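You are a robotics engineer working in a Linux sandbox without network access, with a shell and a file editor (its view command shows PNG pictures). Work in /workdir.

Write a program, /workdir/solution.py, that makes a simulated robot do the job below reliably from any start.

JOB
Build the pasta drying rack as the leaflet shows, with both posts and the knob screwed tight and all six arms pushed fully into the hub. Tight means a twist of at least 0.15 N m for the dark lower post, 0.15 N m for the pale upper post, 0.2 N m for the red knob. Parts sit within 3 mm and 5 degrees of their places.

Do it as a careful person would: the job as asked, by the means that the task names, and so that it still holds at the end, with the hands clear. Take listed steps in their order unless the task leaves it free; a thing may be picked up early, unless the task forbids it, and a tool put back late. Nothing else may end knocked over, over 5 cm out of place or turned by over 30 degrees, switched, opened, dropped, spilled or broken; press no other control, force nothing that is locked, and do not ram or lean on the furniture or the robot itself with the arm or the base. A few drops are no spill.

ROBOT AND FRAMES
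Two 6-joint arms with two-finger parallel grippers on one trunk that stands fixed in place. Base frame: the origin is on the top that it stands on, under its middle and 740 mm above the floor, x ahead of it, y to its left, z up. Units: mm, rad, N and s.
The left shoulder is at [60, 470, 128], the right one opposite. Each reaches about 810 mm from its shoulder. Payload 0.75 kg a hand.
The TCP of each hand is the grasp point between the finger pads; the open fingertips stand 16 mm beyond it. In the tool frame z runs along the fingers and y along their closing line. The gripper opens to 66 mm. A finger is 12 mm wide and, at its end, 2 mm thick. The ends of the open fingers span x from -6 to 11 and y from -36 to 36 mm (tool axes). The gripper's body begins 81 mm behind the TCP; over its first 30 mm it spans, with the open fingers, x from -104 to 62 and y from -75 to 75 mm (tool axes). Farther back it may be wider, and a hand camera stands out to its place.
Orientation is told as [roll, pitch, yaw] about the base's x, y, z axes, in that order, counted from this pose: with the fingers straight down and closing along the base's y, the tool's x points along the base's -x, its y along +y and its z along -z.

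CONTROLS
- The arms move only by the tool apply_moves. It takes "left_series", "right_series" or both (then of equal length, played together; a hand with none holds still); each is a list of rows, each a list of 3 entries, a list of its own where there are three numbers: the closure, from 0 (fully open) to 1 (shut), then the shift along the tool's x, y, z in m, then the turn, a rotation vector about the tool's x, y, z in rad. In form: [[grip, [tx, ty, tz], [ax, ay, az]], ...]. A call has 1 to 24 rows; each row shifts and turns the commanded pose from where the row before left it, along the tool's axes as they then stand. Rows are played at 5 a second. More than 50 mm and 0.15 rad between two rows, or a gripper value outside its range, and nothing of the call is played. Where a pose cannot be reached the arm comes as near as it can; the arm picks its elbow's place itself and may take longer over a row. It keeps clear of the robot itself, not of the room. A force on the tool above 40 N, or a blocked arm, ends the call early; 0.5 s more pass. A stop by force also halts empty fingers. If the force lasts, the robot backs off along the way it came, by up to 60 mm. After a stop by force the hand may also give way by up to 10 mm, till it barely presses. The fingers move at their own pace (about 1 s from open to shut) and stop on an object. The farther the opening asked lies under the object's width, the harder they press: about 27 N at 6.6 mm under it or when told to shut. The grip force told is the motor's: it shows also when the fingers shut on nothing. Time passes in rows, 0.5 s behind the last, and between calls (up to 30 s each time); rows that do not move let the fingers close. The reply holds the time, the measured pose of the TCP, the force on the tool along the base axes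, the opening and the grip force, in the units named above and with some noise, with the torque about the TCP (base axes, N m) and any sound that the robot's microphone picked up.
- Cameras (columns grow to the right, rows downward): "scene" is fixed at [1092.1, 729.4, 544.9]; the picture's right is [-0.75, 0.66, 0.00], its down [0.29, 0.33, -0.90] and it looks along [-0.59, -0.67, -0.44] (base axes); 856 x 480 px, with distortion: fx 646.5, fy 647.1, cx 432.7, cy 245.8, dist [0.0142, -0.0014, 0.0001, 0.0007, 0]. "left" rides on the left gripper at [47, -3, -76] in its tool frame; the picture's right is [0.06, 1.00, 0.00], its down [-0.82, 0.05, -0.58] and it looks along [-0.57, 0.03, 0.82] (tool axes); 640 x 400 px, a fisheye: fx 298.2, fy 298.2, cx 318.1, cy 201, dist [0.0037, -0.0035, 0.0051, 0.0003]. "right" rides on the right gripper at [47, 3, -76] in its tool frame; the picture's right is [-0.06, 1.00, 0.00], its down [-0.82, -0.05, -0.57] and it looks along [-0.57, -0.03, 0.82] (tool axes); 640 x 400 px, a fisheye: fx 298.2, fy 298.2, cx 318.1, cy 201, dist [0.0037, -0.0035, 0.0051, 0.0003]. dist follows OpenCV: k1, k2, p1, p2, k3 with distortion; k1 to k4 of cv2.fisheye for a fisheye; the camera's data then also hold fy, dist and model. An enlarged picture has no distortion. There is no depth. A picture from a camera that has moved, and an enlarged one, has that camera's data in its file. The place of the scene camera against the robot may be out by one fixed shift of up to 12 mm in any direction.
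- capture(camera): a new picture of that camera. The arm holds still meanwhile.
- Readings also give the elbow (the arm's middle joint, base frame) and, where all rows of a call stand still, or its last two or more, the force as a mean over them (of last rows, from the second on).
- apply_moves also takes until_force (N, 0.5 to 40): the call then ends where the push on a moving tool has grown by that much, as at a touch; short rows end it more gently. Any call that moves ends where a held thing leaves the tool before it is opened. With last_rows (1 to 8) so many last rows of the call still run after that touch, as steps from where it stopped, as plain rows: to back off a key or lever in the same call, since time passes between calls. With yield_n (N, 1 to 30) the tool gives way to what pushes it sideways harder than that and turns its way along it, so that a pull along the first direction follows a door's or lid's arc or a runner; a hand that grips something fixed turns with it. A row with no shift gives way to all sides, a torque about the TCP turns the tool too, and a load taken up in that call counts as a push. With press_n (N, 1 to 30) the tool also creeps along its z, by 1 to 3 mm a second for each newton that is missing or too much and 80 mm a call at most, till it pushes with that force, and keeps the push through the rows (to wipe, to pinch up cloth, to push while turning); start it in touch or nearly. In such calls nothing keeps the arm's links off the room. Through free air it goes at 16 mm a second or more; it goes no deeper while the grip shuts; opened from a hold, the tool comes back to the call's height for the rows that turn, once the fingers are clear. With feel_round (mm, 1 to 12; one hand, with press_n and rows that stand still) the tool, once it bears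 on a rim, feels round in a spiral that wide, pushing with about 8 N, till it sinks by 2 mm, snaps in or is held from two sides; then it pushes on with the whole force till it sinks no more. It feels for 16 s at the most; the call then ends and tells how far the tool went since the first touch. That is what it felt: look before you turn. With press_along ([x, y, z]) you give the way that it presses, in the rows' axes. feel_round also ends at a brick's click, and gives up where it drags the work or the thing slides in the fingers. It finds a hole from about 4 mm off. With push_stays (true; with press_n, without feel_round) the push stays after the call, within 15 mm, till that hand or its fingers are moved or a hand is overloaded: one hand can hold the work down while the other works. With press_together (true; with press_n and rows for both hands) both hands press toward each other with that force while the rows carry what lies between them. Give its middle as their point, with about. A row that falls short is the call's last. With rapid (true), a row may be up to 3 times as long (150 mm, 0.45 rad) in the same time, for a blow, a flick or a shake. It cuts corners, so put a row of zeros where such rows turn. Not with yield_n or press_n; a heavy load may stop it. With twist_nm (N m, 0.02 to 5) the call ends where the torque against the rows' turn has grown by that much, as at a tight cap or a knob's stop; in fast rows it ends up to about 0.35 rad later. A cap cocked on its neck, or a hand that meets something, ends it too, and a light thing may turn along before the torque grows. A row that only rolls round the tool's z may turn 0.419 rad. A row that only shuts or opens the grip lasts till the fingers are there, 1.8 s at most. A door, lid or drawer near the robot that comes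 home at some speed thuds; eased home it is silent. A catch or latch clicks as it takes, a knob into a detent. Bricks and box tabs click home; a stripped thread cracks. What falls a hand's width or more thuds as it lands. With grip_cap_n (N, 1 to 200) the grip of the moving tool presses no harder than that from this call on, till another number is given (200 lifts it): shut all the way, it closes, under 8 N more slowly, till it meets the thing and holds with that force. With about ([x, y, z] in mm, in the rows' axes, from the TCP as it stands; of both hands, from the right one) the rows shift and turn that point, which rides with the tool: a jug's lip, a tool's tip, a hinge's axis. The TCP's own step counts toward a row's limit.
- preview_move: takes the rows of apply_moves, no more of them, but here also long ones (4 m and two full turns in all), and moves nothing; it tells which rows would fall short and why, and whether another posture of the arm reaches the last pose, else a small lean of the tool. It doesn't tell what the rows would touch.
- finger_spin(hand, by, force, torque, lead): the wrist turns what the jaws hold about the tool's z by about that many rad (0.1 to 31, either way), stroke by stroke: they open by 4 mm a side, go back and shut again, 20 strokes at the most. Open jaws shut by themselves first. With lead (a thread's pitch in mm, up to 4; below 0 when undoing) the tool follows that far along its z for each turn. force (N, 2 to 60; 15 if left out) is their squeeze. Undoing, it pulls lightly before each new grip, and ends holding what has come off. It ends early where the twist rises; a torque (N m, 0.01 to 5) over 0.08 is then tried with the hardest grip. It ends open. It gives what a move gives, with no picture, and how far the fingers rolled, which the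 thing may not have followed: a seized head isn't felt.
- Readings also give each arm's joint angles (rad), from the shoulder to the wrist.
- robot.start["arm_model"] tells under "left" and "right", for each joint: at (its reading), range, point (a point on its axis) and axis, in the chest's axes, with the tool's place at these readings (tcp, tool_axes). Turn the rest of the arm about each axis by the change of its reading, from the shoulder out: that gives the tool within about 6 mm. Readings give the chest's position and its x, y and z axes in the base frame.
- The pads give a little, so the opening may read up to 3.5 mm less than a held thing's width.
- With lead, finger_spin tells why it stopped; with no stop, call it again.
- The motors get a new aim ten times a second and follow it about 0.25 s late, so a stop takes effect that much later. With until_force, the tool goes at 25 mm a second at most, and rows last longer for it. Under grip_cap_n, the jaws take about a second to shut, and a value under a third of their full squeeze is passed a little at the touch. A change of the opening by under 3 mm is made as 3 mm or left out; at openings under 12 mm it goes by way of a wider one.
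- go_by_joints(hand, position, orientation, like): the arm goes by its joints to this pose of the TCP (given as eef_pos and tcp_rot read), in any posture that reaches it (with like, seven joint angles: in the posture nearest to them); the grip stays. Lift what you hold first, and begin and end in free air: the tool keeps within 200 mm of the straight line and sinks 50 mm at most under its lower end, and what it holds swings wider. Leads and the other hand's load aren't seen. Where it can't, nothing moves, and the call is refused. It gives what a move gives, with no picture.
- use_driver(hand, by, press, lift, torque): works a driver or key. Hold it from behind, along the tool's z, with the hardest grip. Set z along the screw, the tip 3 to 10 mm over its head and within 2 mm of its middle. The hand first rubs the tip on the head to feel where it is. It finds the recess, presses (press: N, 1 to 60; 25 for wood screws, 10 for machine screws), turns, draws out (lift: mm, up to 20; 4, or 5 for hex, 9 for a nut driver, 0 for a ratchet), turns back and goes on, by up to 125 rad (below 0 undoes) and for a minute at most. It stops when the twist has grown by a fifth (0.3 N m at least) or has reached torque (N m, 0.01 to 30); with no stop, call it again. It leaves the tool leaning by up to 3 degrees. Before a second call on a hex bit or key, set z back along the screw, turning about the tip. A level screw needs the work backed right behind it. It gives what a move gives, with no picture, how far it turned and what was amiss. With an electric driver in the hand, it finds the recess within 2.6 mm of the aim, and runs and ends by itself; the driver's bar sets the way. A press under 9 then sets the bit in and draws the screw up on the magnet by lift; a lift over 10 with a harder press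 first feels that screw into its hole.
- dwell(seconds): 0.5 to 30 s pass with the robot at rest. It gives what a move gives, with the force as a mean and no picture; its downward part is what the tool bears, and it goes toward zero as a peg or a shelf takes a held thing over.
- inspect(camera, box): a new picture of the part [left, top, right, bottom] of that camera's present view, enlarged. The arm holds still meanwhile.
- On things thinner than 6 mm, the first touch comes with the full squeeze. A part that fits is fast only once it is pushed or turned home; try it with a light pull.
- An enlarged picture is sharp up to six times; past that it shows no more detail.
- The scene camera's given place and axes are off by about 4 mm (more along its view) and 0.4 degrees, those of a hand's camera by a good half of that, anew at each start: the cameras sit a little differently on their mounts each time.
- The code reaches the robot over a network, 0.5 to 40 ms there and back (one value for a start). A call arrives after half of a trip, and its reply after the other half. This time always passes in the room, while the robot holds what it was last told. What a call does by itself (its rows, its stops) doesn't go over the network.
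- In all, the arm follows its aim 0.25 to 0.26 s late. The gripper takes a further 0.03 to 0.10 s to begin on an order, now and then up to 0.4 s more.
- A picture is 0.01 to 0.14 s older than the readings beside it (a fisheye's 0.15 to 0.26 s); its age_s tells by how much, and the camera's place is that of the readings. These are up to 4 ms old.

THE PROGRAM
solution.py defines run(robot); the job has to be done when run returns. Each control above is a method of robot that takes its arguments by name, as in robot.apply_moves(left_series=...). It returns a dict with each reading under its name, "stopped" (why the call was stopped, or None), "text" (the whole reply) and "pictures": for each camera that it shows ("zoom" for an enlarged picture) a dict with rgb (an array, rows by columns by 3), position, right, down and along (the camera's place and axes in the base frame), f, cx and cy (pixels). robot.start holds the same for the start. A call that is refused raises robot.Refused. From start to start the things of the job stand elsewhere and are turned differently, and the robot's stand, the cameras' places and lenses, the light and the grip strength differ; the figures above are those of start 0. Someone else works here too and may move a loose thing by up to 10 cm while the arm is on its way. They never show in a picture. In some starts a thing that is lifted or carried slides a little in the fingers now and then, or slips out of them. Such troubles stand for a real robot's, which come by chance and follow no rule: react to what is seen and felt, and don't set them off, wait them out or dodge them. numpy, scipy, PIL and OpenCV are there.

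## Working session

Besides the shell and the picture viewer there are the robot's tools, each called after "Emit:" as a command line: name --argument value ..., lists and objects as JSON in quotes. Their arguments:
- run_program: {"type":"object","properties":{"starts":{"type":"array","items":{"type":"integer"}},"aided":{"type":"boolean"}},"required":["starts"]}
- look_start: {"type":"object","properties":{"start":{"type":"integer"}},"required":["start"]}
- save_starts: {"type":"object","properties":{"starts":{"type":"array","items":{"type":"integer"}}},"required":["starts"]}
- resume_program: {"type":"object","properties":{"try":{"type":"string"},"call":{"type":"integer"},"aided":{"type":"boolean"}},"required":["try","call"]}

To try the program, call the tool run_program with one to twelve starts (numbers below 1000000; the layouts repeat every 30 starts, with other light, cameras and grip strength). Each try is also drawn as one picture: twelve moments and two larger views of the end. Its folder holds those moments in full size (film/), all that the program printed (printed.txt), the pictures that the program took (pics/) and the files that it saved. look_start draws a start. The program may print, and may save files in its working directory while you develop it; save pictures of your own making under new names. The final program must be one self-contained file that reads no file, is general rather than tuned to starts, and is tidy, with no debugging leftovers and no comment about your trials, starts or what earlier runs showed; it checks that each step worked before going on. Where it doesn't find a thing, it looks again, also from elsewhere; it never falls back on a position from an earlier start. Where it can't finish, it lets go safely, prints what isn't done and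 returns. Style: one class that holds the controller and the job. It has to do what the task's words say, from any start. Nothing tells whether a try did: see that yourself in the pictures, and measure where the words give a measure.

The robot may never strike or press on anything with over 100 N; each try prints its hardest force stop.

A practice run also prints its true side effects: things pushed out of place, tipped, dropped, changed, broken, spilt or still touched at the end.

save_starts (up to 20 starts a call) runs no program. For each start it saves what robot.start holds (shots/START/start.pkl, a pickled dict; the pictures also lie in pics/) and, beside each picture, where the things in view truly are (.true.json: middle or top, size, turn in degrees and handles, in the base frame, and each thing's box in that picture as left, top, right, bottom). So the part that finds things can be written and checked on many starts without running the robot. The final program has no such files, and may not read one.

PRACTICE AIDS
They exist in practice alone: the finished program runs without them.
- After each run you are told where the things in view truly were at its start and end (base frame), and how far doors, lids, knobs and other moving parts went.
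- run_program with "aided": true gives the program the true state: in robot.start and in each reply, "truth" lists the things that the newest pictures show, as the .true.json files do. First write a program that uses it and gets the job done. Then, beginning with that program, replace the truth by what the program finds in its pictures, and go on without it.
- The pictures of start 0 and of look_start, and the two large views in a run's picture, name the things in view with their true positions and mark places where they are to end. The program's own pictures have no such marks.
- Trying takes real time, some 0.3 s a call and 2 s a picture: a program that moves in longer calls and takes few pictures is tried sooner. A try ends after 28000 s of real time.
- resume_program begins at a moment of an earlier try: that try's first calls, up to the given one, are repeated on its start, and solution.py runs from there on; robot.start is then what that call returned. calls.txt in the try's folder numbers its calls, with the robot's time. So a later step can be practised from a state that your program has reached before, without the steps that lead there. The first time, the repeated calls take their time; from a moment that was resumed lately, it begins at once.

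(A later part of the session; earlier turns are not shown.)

```bash
cd /workdir; cat src/d_fit.py src/e_arm.py src/f_grasps.py
```

```text
# ---------------------------------------------------------------- what is known, and how surely

def make_belief():
    """A Kalman filter over links. A link is a pose (six unknowns, along its own axes) or an arm (twelve: a lasting
    and a wandering error of each joint's reading). Cameras and parts are placed by chains of links."""
    return Record(links=[], covariance=np.zeros((0, 0)))


def link(at, belief=None, arm=None):
    item = Record(at=at.copy(), belief=belief, arm=arm, errors=np.zeros(12))
    if belief is not None:
        first, size = len(belief.covariance), 12 if arm else 6
        item.index = slice(first, first + size)
        belief.links.append(item)
        belief.covariance = np.pad(belief.covariance, (0, size))
    return item


def chained(links):
    t = np.eye(4)
    for item in links:
        t = t @ item.at
    return t


def blur(item, shift, tilt, axes=np.eye(3), about=None):
    """Makes a link less sure by a shift (mm) and a tilt (degrees); axes and about are in the link's parent frame."""
    r = item.at[:3, :3].T @ axes
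    lever = np.zeros(3) if about is None else -apply(inv(item.at), about)
    turns = r * rad(tilt)
    factor = np.block([[r * shift, np.cross(turns.T, lever).T], [np.zeros((3, 3)), turns]])
    item.belief.covariance[item.index, item.index] += factor @ factor.T


def reset(item, at):
    """Gives a link a new pose, and drops all that was known of it."""
    item.at = at.copy()
    item.belief.covariance[item.index] = 0
    item.belief.covariance[:, item.index] = 0


def place_tool(item):
    item.at = forward(item.arm, item.arm.q + item.errors[:6] + item.errors[6:])


def let_wander(item, keep):
    """Keeps only that share of what was known about an arm's wandering errors."""
    part, covariance = slice(item.index.start + 6, item.index.stop), item.belief.covariance
    item.errors[6:] *= keep
    covariance[part] *= keep
    covariance[:, part] *= keep
    covariance[part, part] += np.diag((1 - keep ** 2) * JOINT_WANDER ** 2)
    place_tool(item)


def snapshot(belief):
    return [(item.at.copy(), item.errors.copy()) for item in belief.links], belief.covariance.copy()


def restore(belief, state, drift=None):
    """Sets the belief back to a snapshot, or to that far from it."""
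    belief.covariance = state[1].copy()
    for item, (at, errors) in zip(belief.links, state[0]):
        d = np.zeros(12) if drift is None else drift[item.index]
        if item.arm:
            item.errors = errors + d
            place_tool(item)
        else:
            item.at = at @ pose(d[:3], turn(d[3:6]))


def sensitivity(belief, links, points, directions):
    """How far points that ride on a chain of links move along the directions, for each unknown."""
    rows, t = np.zeros((len(points), len(belief.covariance))), np.eye(4)
    for item in links:
        t = t @ item.at
        if item.belief is belief:
            twist = np.hstack([directions, np.cross(points - t[:3, 3], directions)])
            if item.arm:
                rows[:, item.index] = np.tile(twist @ jacobian(item.arm, item.arm.q + item.errors[:6]), 2)
            else:
                rows[:, item.index] = (twist.reshape(-1, 2, 3) @ t[:3, :3]).reshape(-1, 6)
    return rows


def spread(belief, links, others, point, directions=np.eye(3)):
    """The largest standard deviation (mm) of a point on one chain of links against another chain."""
    points = np.tile(point, (len(directions), 1))
    rows = sensitivity(belief, links, points, directions) - sensitivity(belief, others, points, directions)
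    return float(np.sqrt(max(np.linalg.eigvalsh(rows @ belief.covariance @ rows.T)[-1], 0.0)))


# ---------------------------------------------------------------- fitting outlines to pictures

def visible_outline(view, body, bodies, spacing=5.0):
    camera = chained(view.links)
    eye = camera[:3, 3]
    if unit(middle(body) - eye) @ camera[:3, 2] < 0.1:
        return None
    scale = view.focal[0] / max(norm(middle(body) - eye), 40.0)
    edge = outline(body.kind, apply(inv(body.at), eye), max(spacing / scale, bound(body.kind) / 45))
    world = apply(body.at, edge.point)
    pixel = project(view, camera, world)
    keep = in_picture(view, pixel, 4) & (unit(world - eye) @ camera[:3, 2] > 0.3)
    keep[keep] = ~hidden(world[keep], eye, bodies)
    if keep.sum() < 6:
        return None
    world, pixel = world[keep], pixel[keep]
    along, out = (project(view, camera, world + 0.05 * d[keep] @ body.at[:3, :3].T) - pixel
                  for d in (edge.tangent, edge.outward))
    along = unit(along)
    normal = np.column_stack([along[:, 1], -along[:, 0]])
    normal *= np.where((normal * out).sum(1) < 0, -1, 1)[:, None]
    beside = world + unit(edge.outward[keep]) @ body.at[:3, :3].T * 1.2
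    backed = hidden(eye + (beside - eye) * 3, eye, [b for b in bodies if COLOUR_OF[b.kind] == COLOUR_OF[body.kind]])
    return Record(view=view, body=body, point=edge.point[keep], pixel=pixel, along=along, normal=normal, scale=scale,
                  rim=edge.rim[keep] & ~backed, material=edge.material[keep], share=keep.mean())


def material_chance(view, materials, pixels):
    result = np.full(pixels.shape[:-1], 0.5, np.float32)
    for name in set(materials) - {"steel"}:
        result[materials == name] = sample(view.chance[name], pixels[materials == name])
    return result


def pixel_rows(belief, seen, normal):
    """The outline's pixels as the belief now has them, and how far each unknown moves them along the normals."""
    camera = chained(seen.view.links)
    world = apply(chained(seen.body.links), seen.point)
    local = apply(inv(camera), world)
    pixel = to_pixels(seen.view, local)
    slope = np.column_stack([((to_pixels(seen.view, local + 0.01 * e) - pixel) * normal).sum(1) / 0.01
                             for e in np.eye(3)]) @ camera[:3, :3].T
    return pixel, sensitivity(belief, seen.body.links, world, slope) - sensitivity(belief, seen.view.links, world, slope)


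def thinned(seen, count):
    """At most about count points of an outline's rim, with the rarer directions favoured."""
    use = np.flatnonzero(seen.rim & (seen.material != "steel"))
    if len(use) > count:
        crowd = (np.abs(seen.normal[use] @ seen.normal[use].T) > 0.9).sum(1) ** -0.5
        use = use[np.unique(np.searchsorted(np.cumsum(crowd), (np.arange(count) + 0.5) / count * crowd.sum()))]
    return Record(view=seen.view, body=seen.body, scale=seen.scale, point=seen.point[use], normal=seen.normal[use],
                  material=seen.material[use])


def search(belief, group):
    """Tries many states of the belief, along the few directions in which it leaves the outlines of one view most in
    doubt, for the one that best lays them on their colours. Returns that as rough matches, and how good it is."""
    group = [seen for seen in (thinned(seen, max(24, 110 // len(group))) for seen in group) if len(seen.point) >= 6]
    if not group:
        return [], 0.0
    parts = [[pixel_rows(belief, seen, axis) for axis in np.eye(2)] for seen in group]
    pixel = np.vstack([across[0] for across, _ in parts])
    rows = np.vstack([np.stack([across[1], down[1]], 1) for across, down in parts]).reshape(2 * len(pixel), -1)
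    sizes, modes = np.linalg.eigh(rows @ belief.covariance @ rows.T)
    modes = (modes[:, -5:] * np.sqrt(np.maximum(sizes[-5:], 0))).T.reshape(5, -1, 2)
    doubt = np.sqrt((modes ** 2).sum((0, 2)).mean())
    if doubt < 1.5:
        return [], 0.0
    normal, material = (np.concatenate([getattr(seen, name) for seen in group]) for name in ("normal", "material"))
    thickness = np.concatenate([np.full(len(seen.point), THICKNESS[seen.body.kind] * seen.scale) for seen in group])
    chance = np.random.default_rng(0)
    tried = np.zeros((1, 5))
    for width, count in ((1.4, int(np.clip(12 * doubt ** 2, 200, 2500))), (0.4, 400), (0.15, 250), (0.05, 150)):
        tried = np.vstack([tried, tried[np.arange(count) % len(tried)] + chance.normal(0, width, (count, 5))])
        at = pixel[:, None] + np.tensordot(tried, modes, 1).swapaxes(0, 1)
        depth = (normal * np.clip(np.minimum(0.5 * width * doubt, thickness), 1.5, None)[:, None])[:, None]
        gain = material_chance(group[0].view, material, at - depth) - material_chance(group[0].view, material, at + depth)
        score = gain.mean(0) - 0.003 * (tried ** 2).sum(1)
        tried = tried[np.argsort(-score)[:max(2, int(12 * width))]]
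    targets = np.split(pixel + np.tensordot(tried[0], modes, 1), np.cumsum([len(seen.point) for seen in group])[:-1])
    matches = []
    for seen, target in zip(group, targets):
        noise = np.hypot(1.5, 0.12 * doubt)
        matches += [Record(view=seen.view, body=seen.body, point=seen.point, target=target, slack=4 * doubt + 6,
                           normal=np.tile(axis, (len(target), 1)), weight=np.full(len(target), 2 / len(pixel) / noise ** 2))
                    for axis in np.eye(2)]
    return (matches if score.max() > 0.1 else []), float(score.max())


def find_edges(seen, span):
    """For each outline point the offset along its normal to the likeliest edge, and how sure that is."""
    steps = np.arange(-span - 4, span + 4.01, 0.5)
    line = seen.pixel[:, None] + seen.normal[:, None] * steps[:, None]
    tones = sum(sample(seen.view.tones, line + seen.along[:, None] * k) for k in (-1.5, 0, 1.5)) / 3
    own = material_chance(seen.view, seen.material, line)
    slope = norm(tones[:, 9:-7] - tones[:, 7:-9], axis=2)
    within, beyond = ((own[:, a:a + slope.shape[1]] + own[:, b:b + slope.shape[1]]) / 2 for a, b in ((1, 4), (12, 15)))
    covered = sample(seen.view.chance["black"], line[:, 3:3 + slope.shape[1]]) * (seen.body.kind != "finger")
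    beyond = np.where(seen.rim[:, None], 1 - 0.8 * beyond, 0.3 + 0.7 * beyond)
    offsets = steps[8:-8]
    quality = slope ** 2 / (slope ** 2 + 0.035 ** 2) * np.minimum(0.15 + 1.5 * within, 1) * beyond * (1 - 0.8 * covered)
    quality[:, 1:-1] *= (slope[:, 1:-1] >= slope[:, 2:]) & (slope[:, 1:-1] >= slope[:, :-2])
    quality[:, [0, -1]] = 0
    pick = np.clip((quality * slope ** 0.3 * np.exp(-(offsets / span) ** 2)).argmax(1), 1, len(offsets) - 2)
    rows = np.arange(len(pick))
    left, mid, right = (slope[rows, pick + k] for k in (-1, 0, 1))
    refined = np.clip(0.25 * (right - left) / np.maximum(2 * mid - left - right, 1e-6), -0.25, 0.25)
    return offsets[pick] + refined, quality[rows, pick] * np.where(seen.material == "steel", 0.5, 1.0)


def solve(belief, prior, drift, matches, rounds=3):
    """Moves the links so that outline points meet their edges (robust Gauss-Newton); returns their drift."""
    for _ in range(rounds):
        information, pull = np.zeros_like(prior[1]), np.zeros(len(drift))
        for seen in matches:
            pixel, rows = pixel_rows(belief, seen, seen.normal)
            miss = ((seen.target - pixel) * seen.normal).sum(1)
            weight = seen.weight / (1 + (miss / seen.slack) ** 2) ** 2
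            information += rows.T @ (rows * weight[:, None])
            pull += rows.T @ (weight * miss)
        posterior = np.linalg.solve(np.eye(len(drift)) + prior[1] @ information, prior[1])
        drift = posterior @ (pull + information @ drift)
        restore(belief, prior, drift)
        belief.covariance = (posterior + posterior.T) / 2
    return drift


def fit(belief, views, bodies, others=(), spans=(3.0, 1.6, 0.8, 0.4, 0.0)):
    """Updates the belief from the bodies' outlines in the views. Each body gets its support: how many of its
    outline's points were found, and how many lay open to view. The others only hide things."""
    everything = list(bodies) + [b for b in others if not any(b is body for body in bodies)]

    def outlines():
        for body in everything:
            body.at = chained(body.links)
        found = (visible_outline(view, body, everything) for view in views for body in bodies)
        return [seen for seen in found if seen is not None]

    prior, drift, rough = snapshot(belief), np.zeros(len(belief.covariance)), []
    for together in (True, False, False) if len(bodies) > 1 else (False, False):
        found = outlines()
        groups = [[seen for seen in found if seen.view is view] for view in views] if together else [[s] for s in found]
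        fresh = [match for group in groups if group for match in search(belief, group)[0]]
        rough = [old for old in rough if not any(m.view is old.view and m.body is old.body for m in fresh)] + fresh
        if fresh:
            drift = solve(belief, prior, drift, rough)
        for item in (body.links[-1] for body in bodies if together and body.links[-1].belief is belief):
            belief.covariance[item.index, item.index] += prior[1][item.index, item.index]
    for level, span in enumerate(spans):
        matches = outlines()
        for seen in matches:
            reach = np.ceil(min(max(span * seen.scale, 1 + len(spans) - level), 16.0))
            seen.offset, seen.quality = find_edges(seen, reach)
            seen.target = seen.pixel + seen.normal * seen.offset[:, None]
            noise = np.hypot(0.3, 0.1 * seen.scale) + 0.25 * (reach - 2)
            seen.slack = max(0.8 * reach, 2.5 * noise)
            seen.weight = seen.quality * min(1.0, 30 / len(seen.pixel)) / noise ** 2
        drift = solve(belief, prior, drift, matches)
    for body in everything:
        body.at = chained(body.links)
    for body in bodies:
        body.support = np.zeros((len(views), 2))
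    for seen in matches:
        pixel = project(seen.view, chained(seen.view.links), apply(seen.body.at, seen.point))
        miss = ((seen.target - pixel) * seen.normal).sum(1)
        good = (seen.quality > 0.3) & (np.abs(miss) < max(1.3, 0.4 * seen.scale))
        open_to_view = (sample(seen.view.chance["black"], pixel - 3 * seen.normal) < 0.5) | (seen.body.kind == "finger")
        index = [view is seen.view for view in views].index(True)
        seen.body.support[index] = good.sum(), ((open_to_view & seen.rim & (seen.material != "steel")) | good).sum()


def confirmed(body):
    """Whether at least one view of the last fit bore the body out."""
    good, shown = body.support.T
    return bool(((good >= 14) & (good > 0.6 * shown)).any())

# ---------------------------------------------------------------- the arms' kinematics

JOINTS = [0, 1, 3, 4, 5, 6]
JOINT_ERROR, JOINT_WANDER = rad([1.0, 1.0, 1.2, 2.5, 2.5, 3.0]), rad([0.08, 0.12, 0.15, 0.2, 0.2, 0.2])


def about_y(a):
    c, s, o = np.cos(a), np.sin(a), np.zeros_like(a)
    return np.stack([c, o, s, o, o + 1, o, -s, o, c], -1).reshape(np.shape(a) + (3, 3))


def about_z(a):
    c, s, o = np.cos(a), np.sin(a), np.zeros_like(a)
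    return np.stack([c, -s, o, s, c, o, o, o, o + 1], -1).reshape(np.shape(a) + (3, 3))


def make_arm(name, start):
    """Link lengths and conventions of one arm; joint angles are kept with the right arm's signs."""
    told = start["arm_model"][name]
    point, side = np.array(told["point"]), -np.sign(told["axis"][0][2])
    sign = np.array([-side, 1, 1, -side, 1, -side])
    upper = point[3] - point[1]
    return Record(name=name, side=side, sign=sign, shoulder=point[1] + start["chest position"],
                  upper=norm(upper), fore=norm(point[5] - point[3]), hand=norm(told["tcp"] - point[5]),
                  lean=np.arctan2(upper @ heading(sign[0] * told["at"][0]), upper[2]) - told["at"][1],
                  limits=np.sort(np.array(told["range"])[JOINTS] * sign[:, None], axis=1))


def skeleton(arm, q):
    """Elbow, wrist and tool pose at the joint angles q."""
    waist = about_z(q[0])
    elbow = arm.shoulder + waist @ about_y(q[1] + arm.lean)[:, 2] * arm.upper
    forearm = waist @ about_y(q[1] + q[2])
    wrist = elbow + forearm[:, 2] * arm.fore
    axes = forearm @ about_z(q[3]) @ about_y(q[4]) @ about_z(q[5])
    return elbow, wrist, pose(wrist + axes[:, 2] * arm.hand, axes)


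def forward(arm, q):
    return skeleton(arm, q)[2]


def jacobian(arm, q):
    """Shift and turn of the tool (base axes) per radian of each joint."""
    elbow, wrist, tool = skeleton(arm, q)
    across = about_z(q[0])[:, 1]
    axes = np.array([EZ, across, across, unit(wrist - elbow), (tool[:3, :3] @ about_z(-q[5]))[:, 1], tool[:3, 2]])
    origins = np.array([arm.shoulder, arm.shoulder, elbow, wrist, wrist, wrist])
    return np.vstack([np.cross(axes, tool[:3, 3] - origins).T, axes.T])


def inverse(arm, tools):
    """Joint angles (elbow up, wrist bent down) for tool poses, and by how many mm the wrist could reach farther."""
    d = tools[..., :3, 3] - tools[..., :3, 2] * arm.hand - arm.shoulder
    reach = norm(d, axis=-1)
    waist = np.arctan2(d[..., 1], d[..., 0])
    at_shoulder = np.arccos(np.clip((arm.upper ** 2 + reach ** 2 - arm.fore ** 2) / (2 * arm.upper * reach), -1, 1))
    bend = np.arccos(np.clip((reach ** 2 - arm.upper ** 2 - arm.fore ** 2) / (2 * arm.upper * arm.fore), -1, 1))
    shoulder = np.arccos(d[..., 2] / reach) - at_shoulder - arm.lean
    elbow = bend + arm.lean
    r = np.swapaxes(about_z(waist) @ about_y(shoulder + elbow), -1, -2) @ tools[..., :3, :3]
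    q = np.stack([waist, shoulder, elbow, np.arctan2(r[..., 1, 2], r[..., 0, 2]), np.arccos(np.clip(r[..., 2, 2], -1, 1)),
                  np.arctan2(r[..., 2, 1], -r[..., 2, 0])], -1)
    return q, arm.upper + arm.fore - reach



def joints_for(arm, tools):
    """The readings at which the tool truly has these poses, and how awkward each is (infinite if out of reach)."""
    q, spare = inverse(arm, tools)
    q = q - arm.joints.errors[:6] - arm.joints.errors[6:]
    room = np.minimum(q - arm.limits[:, 0], arm.limits[:, 1] - q).min(-1)
    bend = q[..., 4]
    cost = (np.exp(-np.maximum(spare, 0) / 20) * 3 + np.exp(-np.maximum(room, 0) / 0.2) * 2 + 0.25 * q[..., 3] ** 2
            + 0.05 * q[..., 5] ** 2 + np.exp((0.25 - bend) / 0.2) * 2)
    return q, np.where((spare > 2.5) & (room > 0.05) & (bend > 0.25), cost, np.inf)


def true_pose(arm, q):
    return forward(arm, q + arm.joints.errors[:6] + arm.joints.errors[6:])


def box_points(low, high, step=18.0):
    axes = [np.linspace(a, b, int(np.ceil((b - a) / step)) + 1) for a, b in zip(low, high)]
    grid = np.stack(np.meshgrid(*axes), -1).reshape(-1, 3)
    return grid[(np.isclose(grid, low) | np.isclose(grid, high)).any(1)]


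def finger_points():
    """Points over one finger, with y counted from its pad."""
    sections = np.array([(-70, -30, 30, 42), (-40, -29, 29, 33), (-3, -6.5, 13, 9), (15, -0.5, 9.5, 1.5)])
    levels = [(z, *(np.interp(z, sections[:, 0], sections[:, k]) for k in (1, 2, 3)))
              for z in (15, 10, 4, -3, -11, -20, -30, -42, -56)]
    return np.unique(np.vstack([box_points((low, 0, z), (high, thick, z), 14.0) for z, low, high, thick in levels]), axis=0)


FINGER = finger_points()
HOUSING = np.vstack([box_points((-30, -72, -105), (30, 72, -72)), box_points((30, -20, -92), (62, 20, -66)),
                     box_points((-104, -25, -135), (-40, 25, -85))])


def arm_points(arm, q, opening):
    """Points over the arm and its hand, and the room (mm) that each needs round it."""
    elbow, wrist, tool = skeleton(arm, q + arm.joints.errors[:6] + arm.joints.errors[6:])
    finger = FINGER + EY * opening / 2
    joints = [arm.shoulder, elbow, wrist, apply(tool, [0, 0, -120])]
    bones = np.vstack([np.linspace(a, b, n)[1:] for a, b, n in zip(joints, joints[1:], (8, 11, 5))])
    points = np.vstack([apply(tool, np.vstack([finger, finger * [1, -1, 1], HOUSING])), bones])
    return points, np.repeat([0.0, 7.0, 42.0], [2 * len(finger), len(HOUSING), len(bones)])

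# ---------------------------------------------------------------- ways of holding the parts

# Where a part is gripped: height on its axis, width there, angles between the hand and that axis (degrees), and how far
# toward the fingertips the axis may pass (mm).
SLANTS = (25, 35, 45, 55, 65)
GRIPS = {
    "foot": [(33.5, 8, (20, 30, 40, 50), (11,))],
    "dark": [(96, 32, (0,), (0,)), (60, 29, SLANTS[1:], (0, 6))],
    "pale": [(110, 12, (0,), (0,)), (55, 24, SLANTS[1:], (0, 6, 10))],
    "knob": [(22, 34, (0,), (0,)), (23, 34, SLANTS + (120, 135, 150), (0, 5, 9))],
    "hub": [(33.5, 30, (0, 15, 25, 35, 45, 55), (11,)), (13, 60, (125, 140, 155), (3,))],
    "arm": [(along, 12, (60, 70, 80) if along > 0 else (100, 110, 120), (1, 6, 11)) for along in (-14, 14)],
}
PAD_X = 3.0


def grasps(body, coaxial):
    """Tool poses in the part's frame, with their widths and costs."""
    up = body.at[2, :3]
    first = azimuth(up) if abs(up[2]) < 0.9 and body.kind != "hub" else 0.0
    found = []
    for height, width, angles, depths in GRIPS[body.kind]:
        for angle in (a for a in angles if coaxial is None or (a == 0) == coaxial):
            for around in rad(np.arange(30, 390, 60) if width == 60 else np.arange(0, 360, 15)) + first:
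                z = -np.cos(rad(angle)) * EZ - np.sin(rad(angle)) * heading(around)
                for y in (heading(around + np.pi / 2), heading(around - np.pi / 2))[:2 if angle else 1]:
                    axes = np.column_stack([np.cross(y, z), y, z])
                    if z @ up < -0.42 and abs(y @ up) < 0.3:
                        found += [(pose(EZ * height - axes @ [PAD_X * (angle > 0), 0, depth], axes), width,
                                   0.06 * (depth - depths[0]) + 4 * abs(y @ up) + 1.5 * (1 + z @ up)) for depth in depths]
    return found


def backed(tools, length):
    """The poses drawn back along the fingers."""
    return tools @ pose(-EZ * length)


def lifted(tools, height):
    return pose(EZ * height) @ tools


def spun(at, count=24):
    """A pose turned about its own z in even steps."""
    return np.array([at @ pose(r=turn(EZ * 2 * np.pi * k / count)) for k in range(count)])
```

```bash
cd /workdir; cat src/k_robot.py src/l_look.py
```

```text
# ---------------------------------------------------------------- the controller and the job

FULL_OPENING = 66.0
FRICTION_BAND, SAG = rad([0.1, 0.95, 0.35, 0.1, 0.22, 0.1]), rad([0, -1.0, -0.2, 0, -0.1, 0])


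class RackBuilder:
    """A step that cannot be done raises RuntimeError with the reason."""

    def __init__(self, robot):
        self.robot, self.belief = robot, make_belief()
        self.parts, self.fixtures, self.rack = [], [], []
        self.arms = self.left, self.right = [make_arm(name, robot.start) for name in ("left", "right")]
        for arm, other in zip(self.arms, self.arms[::-1]):
            arm.other, arm.load, arm.asked = other, None, FULL_OPENING
            arm.lead = SAG.copy()
            arm.joints = link(np.eye(4), self.belief, arm)
            self.belief.covariance[arm.joints.index, arm.joints.index] = np.diag(np.r_[JOINT_ERROR, JOINT_WANDER] ** 2)
        self.note_readings(robot.start)
        self.scene = self.make_camera("scene", [], np.eye(4), 8.0, 0.4)
        for arm in self.arms:
            arm.aim, arm.last_seen = arm.q.copy(), arm.q.copy()
            arm.camera = self.make_camera(arm.name, [arm.joints], arm.read, 2.5, 0.25)

    # ------------------------------------------------------------ talking to the robot

    def call(self, name, **arguments):
        reply = getattr(self.robot, name)(**arguments)
        if "left_eef_pos" in reply:
            self.note_readings(reply)
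        return reply

    def note_readings(self, reply):
        """The joint angles are told coarsely, so they are refined from the told pose of the tool."""
        for arm in self.arms:
            axes = Rotation.from_euler("xyz", reply[arm.name + "_tcp_rot"]).as_matrix() @ DOWN
            arm.read = pose(reply[arm.name + "_eef_pos"], axes)
            q = np.array(reply[arm.name + "_joint angles"])[JOINTS] * arm.sign
            slope, coarse = jacobian(arm, q), forward(arm, q)
            weight = np.r_[np.full(3, 1 / 0.15), np.full(3, 1 / 0.0006)]
            miss = np.r_[arm.read[:3, 3] - coarse[:3, 3], rotvec(axes @ coarse[:3, :3].T)]
            rows = slope * weight[:, None]
            arm.q = q + np.linalg.solve(rows.T @ rows + np.eye(6) / 0.0005 ** 2, rows.T @ (miss * weight))
            arm.force = np.array(reply.get(arm.name + "_mean force", reply[arm.name + "_ft_force"]))
            arm.torque = np.array(reply[arm.name + "_torque"])
            arm.opening, arm.squeeze = reply[arm.name + "_opening"], reply[arm.name + "_grasp_force"]
            place_tool(arm.joints)
        self.place_parts()

    def place_parts(self):
        for body in self.parts + self.fixtures:
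            body.at = chained(body.links)

    def play(self, paths, **options):
        """Plays a row for each set of joint aims in paths, a list of (arm, aims); returns why it stopped, or None."""
        count = max(len(path) for _, path in paths)
        paths = [(arm, list(path) + [path[-1]] * (count - len(path))) for arm, path in paths]
        for first in range(0, count, 24):
            series = {}
            for arm, path in paths:
                rows, before = [], forward(arm, arm.aim)
                for q in path[first:first + 24]:
                    after = forward(arm, q)
                    step = inv(before) @ after
                    rows.append([1 - arm.asked / FULL_OPENING, (step[:3, 3] / 1000).tolist(), rotvec(step).tolist()])
                    before, arm.aim = after, np.array(q)
                series[arm.name + "_series"] = rows
            reply = self.call("apply_moves", **series, **options)
            if reply["stopped"]:
                for arm, _ in paths:
                    arm.aim = arm.q.copy()
                return reply["stopped"]
        return None

    def set_fingers(self, arm, opening):
        arm.asked = float(np.clip(opening, 0, FULL_OPENING))
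        self.play([(arm, [arm.aim])])

    def take_bearings(self, arm):
        """Gives the arm an absolute aim, since rows only count from the last one."""
        aim = arm.q + arm.lead
        tool = forward(arm, aim)
        self.call("go_by_joints", hand=arm.name, position=tool[:3, 3].tolist(),
                  orientation=Rotation.from_matrix(tool[:3, :3] @ DOWN).as_euler("xyz").tolist(),
                  like=np.insert(aim * arm.sign, 2, 0.0).tolist())
        arm.aim = aim

    # ------------------------------------------------------------ moving soft joints exactly

    @staticmethod
    def paced(arm, q, waypoints, stride):
        """Joint angles from q through the waypoints, at most stride mm apart and within a row's turn."""
        rows = []
        for goal in waypoints:
            tools = [forward(arm, q + (goal - q) * s) for s in np.linspace(0, 1, 5)]
            shift = max(norm(b[:3, 3] - a[:3, 3]) for a, b in zip(tools, tools[1:])) * 4
            angle = max(norm(rotvec(inv(a) @ b)) for a, b in zip(tools, tools[1:])) * 4
            n = int(max(1, np.ceil(shift / stride), np.ceil(angle / min(0.135, stride / 100))))
            rows += [q + (goal - q) * (i + 1) / n for i in range(n)]
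            q = goal
        return rows

    def glide(self, moves, stride=30.0, **options):
        """Takes the readings through waypoints, given as a list of (arm, waypoints). Each joint's aim leads it by its
        friction, and by an offset that is learnt from where the joints come to rest."""
        paths, lessons = [], []
        for arm, waypoints in moves:
            aims, q, way = [], arm.q, np.zeros(6)
            for goal in self.paced(arm, q, waypoints, stride):
                way = np.where(np.abs(goal - q) > 2e-4, np.sign(goal - q), way)
                aims.append(goal + arm.lead + way * FRICTION_BAND)
                q = goal
            paths.append((arm, self.paced(arm, arm.aim, aims, 45.0) + [aims[-1]] * 2
                          + [aims[-1] - 0.7 * way * FRICTION_BAND]))
            lessons.append((arm, q, np.abs(way) * np.where(np.abs(q - arm.q) > 0.05, 0.6, 0.45)))
        stopped = self.play(paths, **options)
        for arm, goal, gain in lessons if not stopped else ():
            arm.lead = arm.lead + gain * np.clip(goal - arm.q, -0.02, 0.02)
        return stopped

    def settle(self, arm, tool, within=0.9, point=(0, 0, 0)):
        """Corrects the arm till a point of the tool lies within so many mm of its goal, with the tool about true.
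        As each joint that moves adds some scatter, only those that matter are moved."""
        marks = point + np.array([np.zeros(3), -50 * EZ, 30 * EX])
        goal = self.solved(arm, tool)
        for attempt in range(8):
            misses = apply(tool, marks) - apply(arm.joints.at, marks)
            miss = max(norm(misses[0]), 1.4 * norm(misses[1:] - misses[0], axis=1).max())
            if miss < within or attempt == 7:
                return miss
            slope = jacobian(arm, arm.q)
            slope[:3] += np.cross(slope[3:].T, arm.joints.at[:3, :3] @ point).T
            slope[3:] *= 70
            wanted, best = slope @ (goal - arm.q), None
            for chosen in (np.flatnonzero([mask >> j & 1 for j in range(6)]) for mask in range(1, 64)):
                step = np.zeros(6)
                step[chosen] = np.linalg.lstsq(slope[:, chosen], wanted, rcond=None)[0]
                cost = norm(slope @ step - wanted) ** 2 + 0.04 * len(chosen) + (norm(arm.q + step - goal) / 0.02) ** 2
                best = (cost, step) if best is None or cost < best[0] else best
            if self.glide([(arm, [arm.q + best[1]])], 10.0):
                raise RuntimeError(f"the {arm.name} arm was stopped")

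    @staticmethod
    def solved(arm, tool):
        q, cost = joints_for(arm, tool)
        if not np.isfinite(cost).all():
            raise RuntimeError(f"the {arm.name} arm cannot reach its goal")
        return q

    def line(self, arm, tool):
        """Joint waypoints that take the tool straight to a pose."""
        start = arm.joints.at
        count = int(norm(tool[:3, 3] - start[:3, 3]) / 8 + norm(rotvec(inv(start) @ tool)) / 0.08) + 1
        return list(self.solved(arm, np.array([blend(start, tool, (i + 1) / count) for i in range(count)])))

    def slide(self, arm, tool, stride=10.0, within=None, point=(0, 0, 0)):
        if self.glide([(arm, self.line(arm, tool))], stride):
            raise RuntimeError(f"the {arm.name} arm was stopped")
        if within:
            self.settle(arm, tool, within, point)

    # ------------------------------------------------------------ keeping clear of things

    def clearances(self, arm, postures, opening=None, load=None, without=()):
        """For each posture the least room (mm) that the arm and its load, given as (kind, hold), have."""
        clouds, margins = zip(*(arm_points(arm, q, arm.opening if opening is None else opening) for q in postures))
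        points, margin = np.array(clouds), margins[0]
        if load is not None:
            carried = apply(load[1], skin(load[0]))
            points = np.concatenate([points, [apply(true_pose(arm, q), carried) for q in postures]], axis=1)
            margin = np.r_[margin, np.zeros(len(carried))]
        room = points[..., 2].copy()
        for body in self.parts + self.fixtures:
            if body is not arm.load and not any(body is b for b in without):
                near = norm(points - middle(body), axis=-1) < bound(body.kind) + 90
                room[near] = np.minimum(room[near], distance(body, points[near]))
        others, other_margin = arm_points(arm.other, arm.other.q, arm.other.opening)
        for keep in (other_margin < 20, other_margin >= 20):
            gap = cKDTree(others[keep]).query(points, distance_upper_bound=130)[0]
            room = np.minimum(room, gap - other_margin[keep].max())
        return (room - margin).min(1)

    @staticmethod
    def raised(arm, q, height, inward=0.0):
        """The posture with the tool that much higher, and drawn in as far as the arm's reach demands."""
        tool = shifted(forward(arm, q), EZ * height)
        back = -heading(q[0])
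        for step in np.arange(inward, inward + 300, 15):
            lifted, spare = inverse(arm, shifted(tool, back * step))
            if spare > 6 or height == inward == 0:
                break
        lifted[3::2] = q[3::2] + wrap(lifted[3::2] - q[3::2])
        return np.clip(lifted, arm.limits[:, 0] + 0.06, arm.limits[:, 1] - 0.06)

    def route(self, arm, goal, room=16.0):
        """Joint waypoints to the goal that keep clear of everything, or None."""
        load = arm.load and (arm.load.kind, arm.load.links[-1].at)
        ends = self.clearances(arm, [arm.q, goal], load=load)
        lifts = [(0, 0), (40, 0), (90, 0), (160, 0), (60, 90), (230, 40), (150, 150), (300, 120)]
        pairs = sorted(((a, b) for a in lifts for b in lifts), key=lambda pair: sum(pair[0]) + sum(pair[1]))
        for between in ([], [self.home(arm)]):
            for first, last in pairs:
                way = [self.raised(arm, arm.q, *first), *between, self.raised(arm, goal, *last), goal]
                way = [q for q, before in zip(way, [arm.q] + way) if np.abs(q - before).max() > 1e-5] or [goal]
                postures = self.paced(arm, arm.q, way, 18.0)
                places = np.array([forward(arm, q)[:3, 3] for q in [arm.q] + postures])
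                gone = np.cumsum(norm(np.diff(places, axis=0), axis=1))
                needed = np.minimum(room, np.minimum(ends[0] + 0.2 * gone, ends[1] + 0.2 * (gone[-1] - gone)) - 1.5)
                if all((self.clearances(arm, postures[k::3], load=load) >= needed[k::3]).all()
                       for k in range(min(3, len(postures)))):
                    return way
        return None

    def travel(self, arm, goal, room=16.0):
        way = self.route(arm, goal, room)
        if way is None:
            raise RuntimeError(f"the {arm.name} arm finds no free way")
        if self.glide([(arm, way)], 25.0 if arm.load else 36.0):
            raise RuntimeError(f"the {arm.name} arm was stopped on its way")

    @staticmethod
    def home(arm):
        return inverse(arm, pose([290, 520 * arm.side, 250], turn(-EY * rad(10)) @ DOWN))[0]

    def park(self, arm):
        if np.abs(arm.q - self.home(arm)).max() > 0.08:
            self.travel(arm, self.home(arm))

    # ------------------------------------------------------------ looking

    def make_camera(self, name, carriers, carrier_pose, shift, tilt):
        lens = make_view(self.robot.start["pictures"][name])
        mount = link(inv(carrier_pose) @ lens.told, self.belief)
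        blur(mount, shift, tilt)
        return Record(name=name, links=carriers + [mount], lens=lens, table=table_colour(lens))

    def picture(self, camera, points=None, border=6.0):
        """A camera's whole picture, or an enlarged one of the points with a border (mm); None if they are out of it."""
        if points is None:
            view = make_view(self.call("capture", camera=camera.name)["pictures"][camera.name])
            if camera.table is None:
                camera.table = table_colour(view)
        else:
            box = self.box_round(camera, points, border)
            if box is None:
                return None
            view = make_view(self.call("inspect", camera=camera.name, box=box)["pictures"]["zoom"])
        view.links = camera.links
        return read_picture(view, self.scene.table if camera.table is None else camera.table)

    @staticmethod
    def box_round(camera, points, border):
        lens, at = camera.lens, chained(camera.links)
        pixels = project(lens, at, points)
        shown = in_picture(lens, pixels) & (unit(points - at[:3, 3]) @ at[:3, 2] > 0.55)
        if shown.mean() < 0.15:
            return None
        size = np.array(lens.rgb.shape[1::-1], float)
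        low, high = pixels[shown].min(0), pixels[shown].max(0)
        extent = high - low + 2 * border * lens.focal / np.median(norm(points[shown] - at[:3, 3], axis=1))
        if lens.model == "fisheye":
            extent = np.full(2, np.clip(extent.max(), 100, 340))
        else:
            extent = size * np.clip((extent / size).max(), 1 / 6, 1)
        corner = np.clip((low + high - extent) / 2, 0, size - extent)
        return np.r_[corner, corner + extent].round().astype(int).tolist()

    def look(self, bodies, views):
        """Fits the bodies to the views, leaving out those that the views contradict; returns those that were seen."""
        for arm in self.arms:
            let_wander(arm.joints, 0.95 * np.exp(-norm((arm.q - arm.last_seen) * [1, 1, 1, 1, 1, 0.3]) / 0.7))
            arm.last_seen = arm.q.copy()
        for camera in (self.scene, self.left.camera, self.right.camera):
            blur(camera.links[-1], 0.04, 0.005)
        views, bodies = [view for view in views if view is not None], list(bodies)
        state = snapshot(self.belief)
        while bodies and views:
            fit(self.belief, views, bodies, self.parts + self.fixtures)
            doubted = [b for b in bodies if not confirmed(b) and b.support[:, 1].max() >= 14]
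            if not doubted:
                return [b for b in bodies if confirmed(b)]
            worst = min(doubted, key=lambda b: b.support[:, 0].sum() / b.support[:, 1].sum())
            bodies = [b for b in bodies if b is not worst]
            restore(self.belief, state)
            self.place_parts()
        return []

    def sees(self, body, views, with_them=()):
        return any(b is body for b in self.look([body, *with_them], views))

    def calibrate_mount(self, arm):
        """The fingertips in the hand's own picture tell where its camera sits."""
        fingers = [part("finger", arm.joints, link(pose([0, side * arm.opening / 2, 0], np.diag([1, side, 1]))))
                   for side in (-1, 1)]
        tips = np.vstack([apply(finger.at, FINGERTIP) for finger in fingers])
        return len(self.look(fingers, [self.picture(arm.camera, tips)])) == 2

    def add_body(self, kind, at, shift, tilt):
        body = part(kind, link(at, self.belief))
        blur(body.links[0], shift, tilt)
        (self.fixtures if kind in ("tray", "leaflet") else self.parts).append(body)
        return body

    def lookouts(self, arm):
        """Postures from which a hand's camera overlooks its half of the table."""
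        places = [(340, 420, 250, 0, -10), (410, 300, 235, -60, -12), (500, 470, 220, -120, 12), (400, 400, 215, 45, 0)]
        return [inverse(arm, pose([x, y * arm.side, z], turn(EZ * rad(yaw * arm.side)) @ turn(EY * rad(pitch)) @ DOWN))[0]
                for x, y, z, yaw, pitch in places]
```

```bash
cd /workdir; cat src/n_handle.py exp/common.py exp/e7.py tools/hooks.py tools/build.py tools/dv.py tools/draw.py
```

```text
    # ------------------------------------------------------------ taking and setting down

    def plan_grasp(self, arm, body, coaxial, goals, goal_costs=0.0, without=()):
        """The easiest free grasp of a part that also brings it to one of the goal poses, or None."""
        options = grasps(body, coaxial)
        if not options:
            return None
        poses, widths, costs = (np.array(column) for column in zip(*options))
        tools = body.at @ poses
        costs = costs + np.max([joints_for(arm, t)[1] for t in (tools, backed(tools, 45), lifted(tools, 25))], axis=0)
        usable = np.flatnonzero(np.isfinite(costs))
        if not len(usable):
            return None
        ends = goals[None] @ poses[usable, None]
        later = np.maximum(joints_for(arm, ends)[1], joints_for(arm, lifted(ends, 15))[1]) + goal_costs
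        total = costs[usable] + later.min(1)
        for i in np.argsort(total)[:min(150, np.isfinite(total).sum())]:
            g = usable[i]
            way = joints_for(arm, np.array([backed(tools[g], length) for length in (0, 15, 30, 45)]))[0]
            opening = next((gap for gap in np.minimum(widths[g] + np.array([24, 14]), FULL_OPENING)
                            if self.clearances(arm, way, gap).min() > 1.4), None)
            if opening and self.free_goal(arm, ends[i], later[i], widths[g] + 14, [body, *without], 4) is not None:
                return Record(arm=arm, pose=poses[g], width=widths[g], opening=opening, cost=total[i])
        return None

    def free_goal(self, arm, tools, costs, opening, without, most=40):
        """The index of the cheapest of the tool poses at which the hand is clear and can draw back, or None."""
        for i in np.argsort(costs)[:min(most, np.isfinite(costs).sum())]:
            way = joints_for(arm, np.array([tools[i], backed(tools[i], 20)]))[0]
            if self.clearances(arm, way, opening, without=without).min() > 2.0:
                return i
        return None

    def near_view(self, arm, *bodies):
        return self.picture(arm.camera, np.vstack([apply(b.at, skin(b.kind)) for b in bodies]), 14.0)

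    def far_view(self, *bodies):
        return self.picture(self.scene, np.vstack([apply(b.at, skin(b.kind)) for b in bodies]), 14.0)

    def unsettle(self, body, shift, turn_by):
        """Allows for a loose part having been shifted and turned on what it rests on."""
        lying = abs(body.at[2, 2]) < 0.9
        blur(body.links[-1], (shift, shift, 0.1), (0.1, 0.1, turn_by * (lying or body.kind == "hub")), about=middle(body))

    def pick(self, body, grasp):
        """Takes a part and lifts it; tells whether it is held."""
        arm = grasp.arm
        arm.asked = grasp.opening
        self.travel(arm, self.solved(arm, backed(body.at @ grasp.pose, 45)))
        for gap, doubt in ((14, 4.0), (0, 1.0)):
            self.unsettle(body, doubt, doubt)
            if not self.sees(body, [self.near_view(arm, body)]):
                self.unsettle(body, 5.0, 3.0)
                if not self.sees(body, [self.picture(arm.camera), self.far_view(body)]):
                    self.slide(arm, backed(arm.joints.at, 45 - 2 * gap))
                    return False
            self.slide(arm, backed(body.at @ grasp.pose, gap), 8.0, 1.2)
        self.set_fingers(arm, 0.0)
        if not grasp.width - 5 < arm.opening < grasp.width + 3:
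            self.set_fingers(arm, grasp.opening)
            self.slide(arm, backed(arm.joints.at, 45))
            return False
        self.attach(arm, body)
        return True

    def attach(self, arm, body):
        """The closing fingers centre a part between them and turn its axis parallel to the pads."""
        hold, own = inv(arm.joints.at) @ body.at, body.links[-1]
        axis = hold[:3, 2]
        pinched = hold[:3, 3] - axis * (hold[:3, 3] @ axis)
        hold = shifted(turned(hold, swing(axis, unit(axis * [1, 0, 1])), pinched), -EY * pinched[1])
        reset(own, hold)
        blur(own, (1.2, 0.4, 1.2), (1.0, 2.0, 1.0), about=np.zeros(3))
        body.links, arm.load = [arm.joints, own], body
        self.place_parts()

    def holds(self, arm):
        return arm.load is not None and arm.opening > 5.0

    def release(self, arm, opening, parent=None):
        """Opens the fingers; the part stays where it is, on its own or as a part of the parent."""
        body, own = arm.load, arm.load.links[-1]
        reset(own, body.at if parent is None else inv(parent.at) @ body.at)
        body.links, arm.load = [own] if parent is None else [*parent.links, own], None
        self.set_fingers(arm, opening)

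    def look_at_load(self, arm, with_them=()):
        """Measures how a part sits in the fingers, in which it may have slid."""
        body = arm.load
        for shift, tilt in ((0.7, 1.0), (5.0, 8.0)):
            blur(body.links[-1], (shift, 0.1, shift), (0.2 * tilt, tilt, 0.2 * tilt), about=np.zeros(3))
            if self.sees(body, [self.near_view(arm, body), self.far_view(body)], with_them):
                return True
        return False

    def floor_under(self, point):
        return max([TRAY_FLOOR for b in self.fixtures if b.kind == "tray" and tray_distance(apply(inv(b.at), point)) < 0],
                   default=0.0)

    def put_down(self, arm, goals, goal_costs):
        """Sets the load down at the handiest of the goal poses; tells whether it got there."""
        body, width = arm.load, arm.opening
        if not self.look_at_load(arm):
            return False
        tools = goals @ inv(body.links[-1].at)
        costs = np.maximum(joints_for(arm, tools)[1], joints_for(arm, lifted(tools, 15))[1]) + goal_costs
        best = self.free_goal(arm, tools, costs, width + 14, [body])
        if best is None:
            raise RuntimeError(f"there is no free place for the {NAMES[body.kind]}")
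        self.travel(arm, self.solved(arm, lifted(tools[best], 15)))
        if not self.look_at_load(arm):
            return False
        tool = goals[best] @ inv(body.links[-1].at)
        self.slide(arm, lifted(tool, 4), 5.0, 1.2)
        self.lower(arm, lifted(tool, -2.5))
        self.release(arm, width + 18)
        reset(body.links[-1], goals[best])
        self.unsettle(body, 3.0, 4.0)
        self.slide(arm, backed(arm.joints.at, 45), 8.0)
        return True

    def lower(self, arm, tool, stride=2.5):
        """Slides toward a pose that may lie a little beyond a touch, without learning from where that ends."""
        lead = arm.lead
        self.slide(arm, tool, stride)
        arm.lead = lead
def from_truth(c,robot,rng=np.random.default_rng(0)):
    T=robot.start['truth']; T=T['things'] if isinstance(T,dict) else T
    for b in truth_bodies(T):
        at=shifted(b.at,np.r_[rng.normal(0,1,2),0])
        c.add_body(b.kind,at,(6,6,0.3),(0.1,0.1,2 if b.kind in('arm','hub','tray') else 0))
    for t in T:
        if 'leaflet' in t['name']:
            R=turn(EZ*rad(wrap(t['yaw']-90,180))); c.add_body('leaflet',pose(np.r_[t['centre'][:2],0]+R[:,0]*96.5,R),0,0)
    return T
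def report(c):
    for a in c.arms: say(a.name,'off',np.degrees(a.joints.errors[:6]),'wan',np.degrees(a.joints.errors[6:]),'sd',np.degrees(np.sqrt(np.diag(c.belief.covariance)[a.joints.index][:6])),'mount',a.camera.links[-1].at[:3,3])
def get(c,kind): return [b for b in c.parts if b.kind==kind][0]
def prelude(robot):
    c=RackBuilder(robot); T=from_truth(c,robot)
    for a in c.arms: c.take_bearings(a); c.calibrate_mount(a); c.park(a)
    things=c.parts+[b for b in c.fixtures if b.kind=='tray']
    V=[c.picture(c.scene,np.array([[x,y,z] for x in(330,690) for y in ys for z in (0,60)],float)) for ys in ((130,450),(-130,130),(-450,-130))]
    c.look(things,V)
    for a in c.arms:
        for q in c.lookouts(a): c.travel(a,q); c.look(things,[c.picture(a.camera)])
        c.park(a)
    report(c); return c
OVERLAY=True
def main(robot):
    c=prelude(robot); checkpoint(c,'cal')
    a=c.right; foot=get(c,'foot'); goal=pose([392,-152,0])
    g=c.plan_grasp(a,foot,None,spun(goal)); say(g.cost,g.opening,(foot.at@g.pose)[:3,2])
    say(c.pick(foot,g),a.opening,a.squeeze); checkpoint(c,'footheld')
    tools=spun(goal)@inv(foot.links[-1].at); k=joints_for(a,tools)[1].argmin(); t0=a.joints.at.copy(); t1=tools[k]; t1[2,3]=t0[2,3]
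    for s in (0.1,0.4,0.7,1):
        t=blend(t0,t1,s); c.lower(a,t,12); say(s,a.joints.at[:3,3]-t[:3,3],a.force,a.opening); tell(c,'foot')
    c.release(a,30); reset(foot.links[0],pose(np.r_[foot.at[:2,3],0])); c.unsettle(foot,4,0); c.slide(a,backed(a.joints.at,45)); c.look([foot],[c.near_view(a,foot),c.far_view(foot)])
    checkpoint(c,'footdone')
    dark=get(c,'dark'); g=c.plan_grasp(a,dark,True,spun(lifted(foot.at,24))); say(g.cost,g.opening)
    say(c.pick(dark,g),a.opening); c.slide(a,lifted(a.joints.at,30),5); say(a.force); say(c.look_at_load(a),dark.links[-1].at); tell(c,'dark')
    tools=spun(lifted(foot.at,24+13+8))@inv(dark.links[-1].at); q,cost=joints_for(a,tools); k=np.where(np.isfinite(cost),np.abs(q[:,5]+2.6),9).argmin()
    c.travel(a,q[k]); say(c.look_at_load(a,[foot]),dark.links[-1].at); tell(c,'dark','foot'); checkpoint(c,'hover')
import time,traceback,pickle,os
np.set_printoptions(precision=2,suppress=True,linewidth=220)
LOG=[]; TXT=open('log.txt','w'); BASE=[0]; KEEP_PICS=False; OVERLAY=False
def say(*a):
    print('[%d]'%(len(LOG)+BASE[0]),*[('%.2f'%x if isinstance(x,float) else x) for x in a],file=TXT); TXT.flush()
_call=RackBuilder.call
def call(self,name,**kw):
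    r=_call(self,name,**kw)
    d={k:v for k,v in r.items() if k not in('pictures',)}; d['call']=name; d['kw']=kw; d['n']=len(LOG)+1+BASE[0]
    d['aim']=[a.aim.copy() for a in self.arms]; d['q']=[a.q.copy() for a in self.arms]; d['lead']=[a.lead.copy() for a in self.arms]
    if KEEP_PICS: d['pics']=r.get('pictures')
    LOG.append(d); self.reply={k:v for k,v in r.items() if k!='pictures'}
    if r.get('stopped'): say('  STOP',r['stopped'])
    for k in r:
        if 'sound' in k or 'hear' in k: say('  SOUND',k,r[k])
    return r
RackBuilder.call=call
_look=RackBuilder.look
def look(self,bodies,views):
    views=[v for v in views if v is not None]; before=[b.at.copy() for b in bodies]; tools=[a.joints.at.copy() for a in self.arms]
    t=time.time(); r=_look(self,bodies,views); n=len(LOG)+BASE[0]
    say('  look %.1fs'%(time.time()-t),' '.join('%s%s%s'%(b.kind,'+' if any(b is x for x in r) else '-',getattr(b,'support',np.zeros(0)).astype(int).tolist())+('%s'%(b.at[:3,3]-p[:3,3]).round(1) if len(bodies)<4 else '') for b,p in zip(bodies,before)).replace(', ','/') if len(bodies)<6 else '%d of %d'%(len(r),len(bodies)),'tool',*['%.1f'%norm(a.joints.at[:3,3]-p[:3,3]) for a,p in zip(self.arms,tools)])
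    if OVERLAY and views:
        ims=[draw(v,chained(v.links),[b for b in bodies]) for v in views]; ims=[cv2.resize(i,(int(i.shape[1]*560/i.shape[0]),560)) for i in ims]
        cv2.imwrite('look_%04d.jpg'%n,np.hstack(ims),[1,85])
    return r
RackBuilder.look=look
def checkpoint(c,name):
    r=c.robot; c.robot=None; n=len(LOG)+BASE[0]; pickle.dump((n,c.__dict__),open('state_%s.pkl'%name,'wb')); c.robot=r; say('CHECKPOINT',name,n)
def resumed(robot,path):
    c=RackBuilder.__new__(RackBuilder); BASE[0],d=pickle.load(open(path,'rb')); c.__dict__.update(d); c.robot=robot; return c
def truth(c,cam='scene'):
    T=c.call('capture',camera=cam).get('truth',[]); T=T['things'] if isinstance(T,dict) else T
    return T
def tell(c,*words):
    say('truth',[(t['name'],t['centre'],t['yaw'],t['tilt']) for t in truth(c) if any(w in t['name'] for w in words)])
def run(robot):
    t=time.time()
    try: main(robot)
    except Exception: say(traceback.format_exc()); print(traceback.format_exc()[-300:])
    say('real',time.time()-t); pickle.dump(LOG,open('log.pkl','wb'))
# usage: build.py exp.py [upto]  -> solution.py = library + dev hooks + experiment
import sys; sys.path.insert(0,'/workdir/tools'); import dv
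src=dv.source(sys.argv[2] if len(sys.argv)>2 else 'y')
out=src+'\n'+open('/workdir/tools/draw.py').read()+'\n'+open('/workdir/tools/hooks.py').read()+'\n'+open('/workdir/exp/common.py').read()+'\n'+open(sys.argv[1]).read()
compile(out,'s','exec'); open('/workdir/solution.py','w').write(out)
# dev helpers: load library + logs
import sys,os,glob,pickle,json
ROOT='/workdir'
def source(upto='z'):
    return '\n'.join(open(f).read() for f in sorted(glob.glob(ROOT+'/src/*.py')) if os.path.basename(f)[0]<=upto)
def load(g,upto='y'):
    open(ROOT+'/scratch/lib.py','w').write(source(upto)); exec(compile(source(upto),ROOT+'/scratch/lib.py','exec'),g)
    g['np'].set_printoptions(precision=2,suppress=True,linewidth=200)
def draw(view,camera,bodies,scale=1,gamma=0.75,box=None,col=(0,255,0)):
    im=(255*(view.rgb[:,:,::-1]/255.)**gamma).astype('u1'); im=cv2.resize(im,None,fx=scale,fy=scale,interpolation=cv2.INTER_CUBIC)
    eye=camera[:3,3]
    for b in bodies:
        step=max(0.6,norm(middle(b)-eye)/view.focal[0]*7/scale)
        o=outline(b.kind,apply(inv(b.at),eye),step); P=apply(b.at,o.point); v=~hidden(P,eye,bodies)
        for u,r in zip((project(view,camera,P)[v]+0.5)*scale-0.5,o.rim[v]):
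            if np.abs(u).max()<1e4: cv2.circle(im,(int(u[0]*16),int(u[1]*16)),14,col if r else (255,0,255),-1,cv2.LINE_AA,4)
    return im
def truth_bodies(T):
    out=[]
    for t in T:
        c=np.array(t['centre'],float); n=t['name']; y=rad(t['yaw']); k={'marble foot':'foot','six-sided hub':'hub','wooden arm':'arm','dark lower post':'dark','pale upper post':'pale','red knob':'knob','blue parts tray':'tray'}.get(n)
        if k is None: continue
        if k=='arm': c[2]=23; out.append(part(k,link(pose(c,frame(heading(y),EZ)))))
        elif k=='tray': out.append(part(k,link(pose([c[0],c[1],0],turn(EZ*(y-np.pi/2))))))
        elif t['tilt']<3: out.append(part(k,link(pose([c[0],c[1],t['foot_top_z'][0]],turn(EZ*y)))))
    return out
def alltruth(s):
    th={}
    for c in ['scene','left','right']:
        for t in json.load(open(f'/workdir/shots/{s}/pics/000_{c}.true.json'))['things']: th[(t['name'],tuple(t['centre']))]=t
    return list(th.values())
import json,pickle
```

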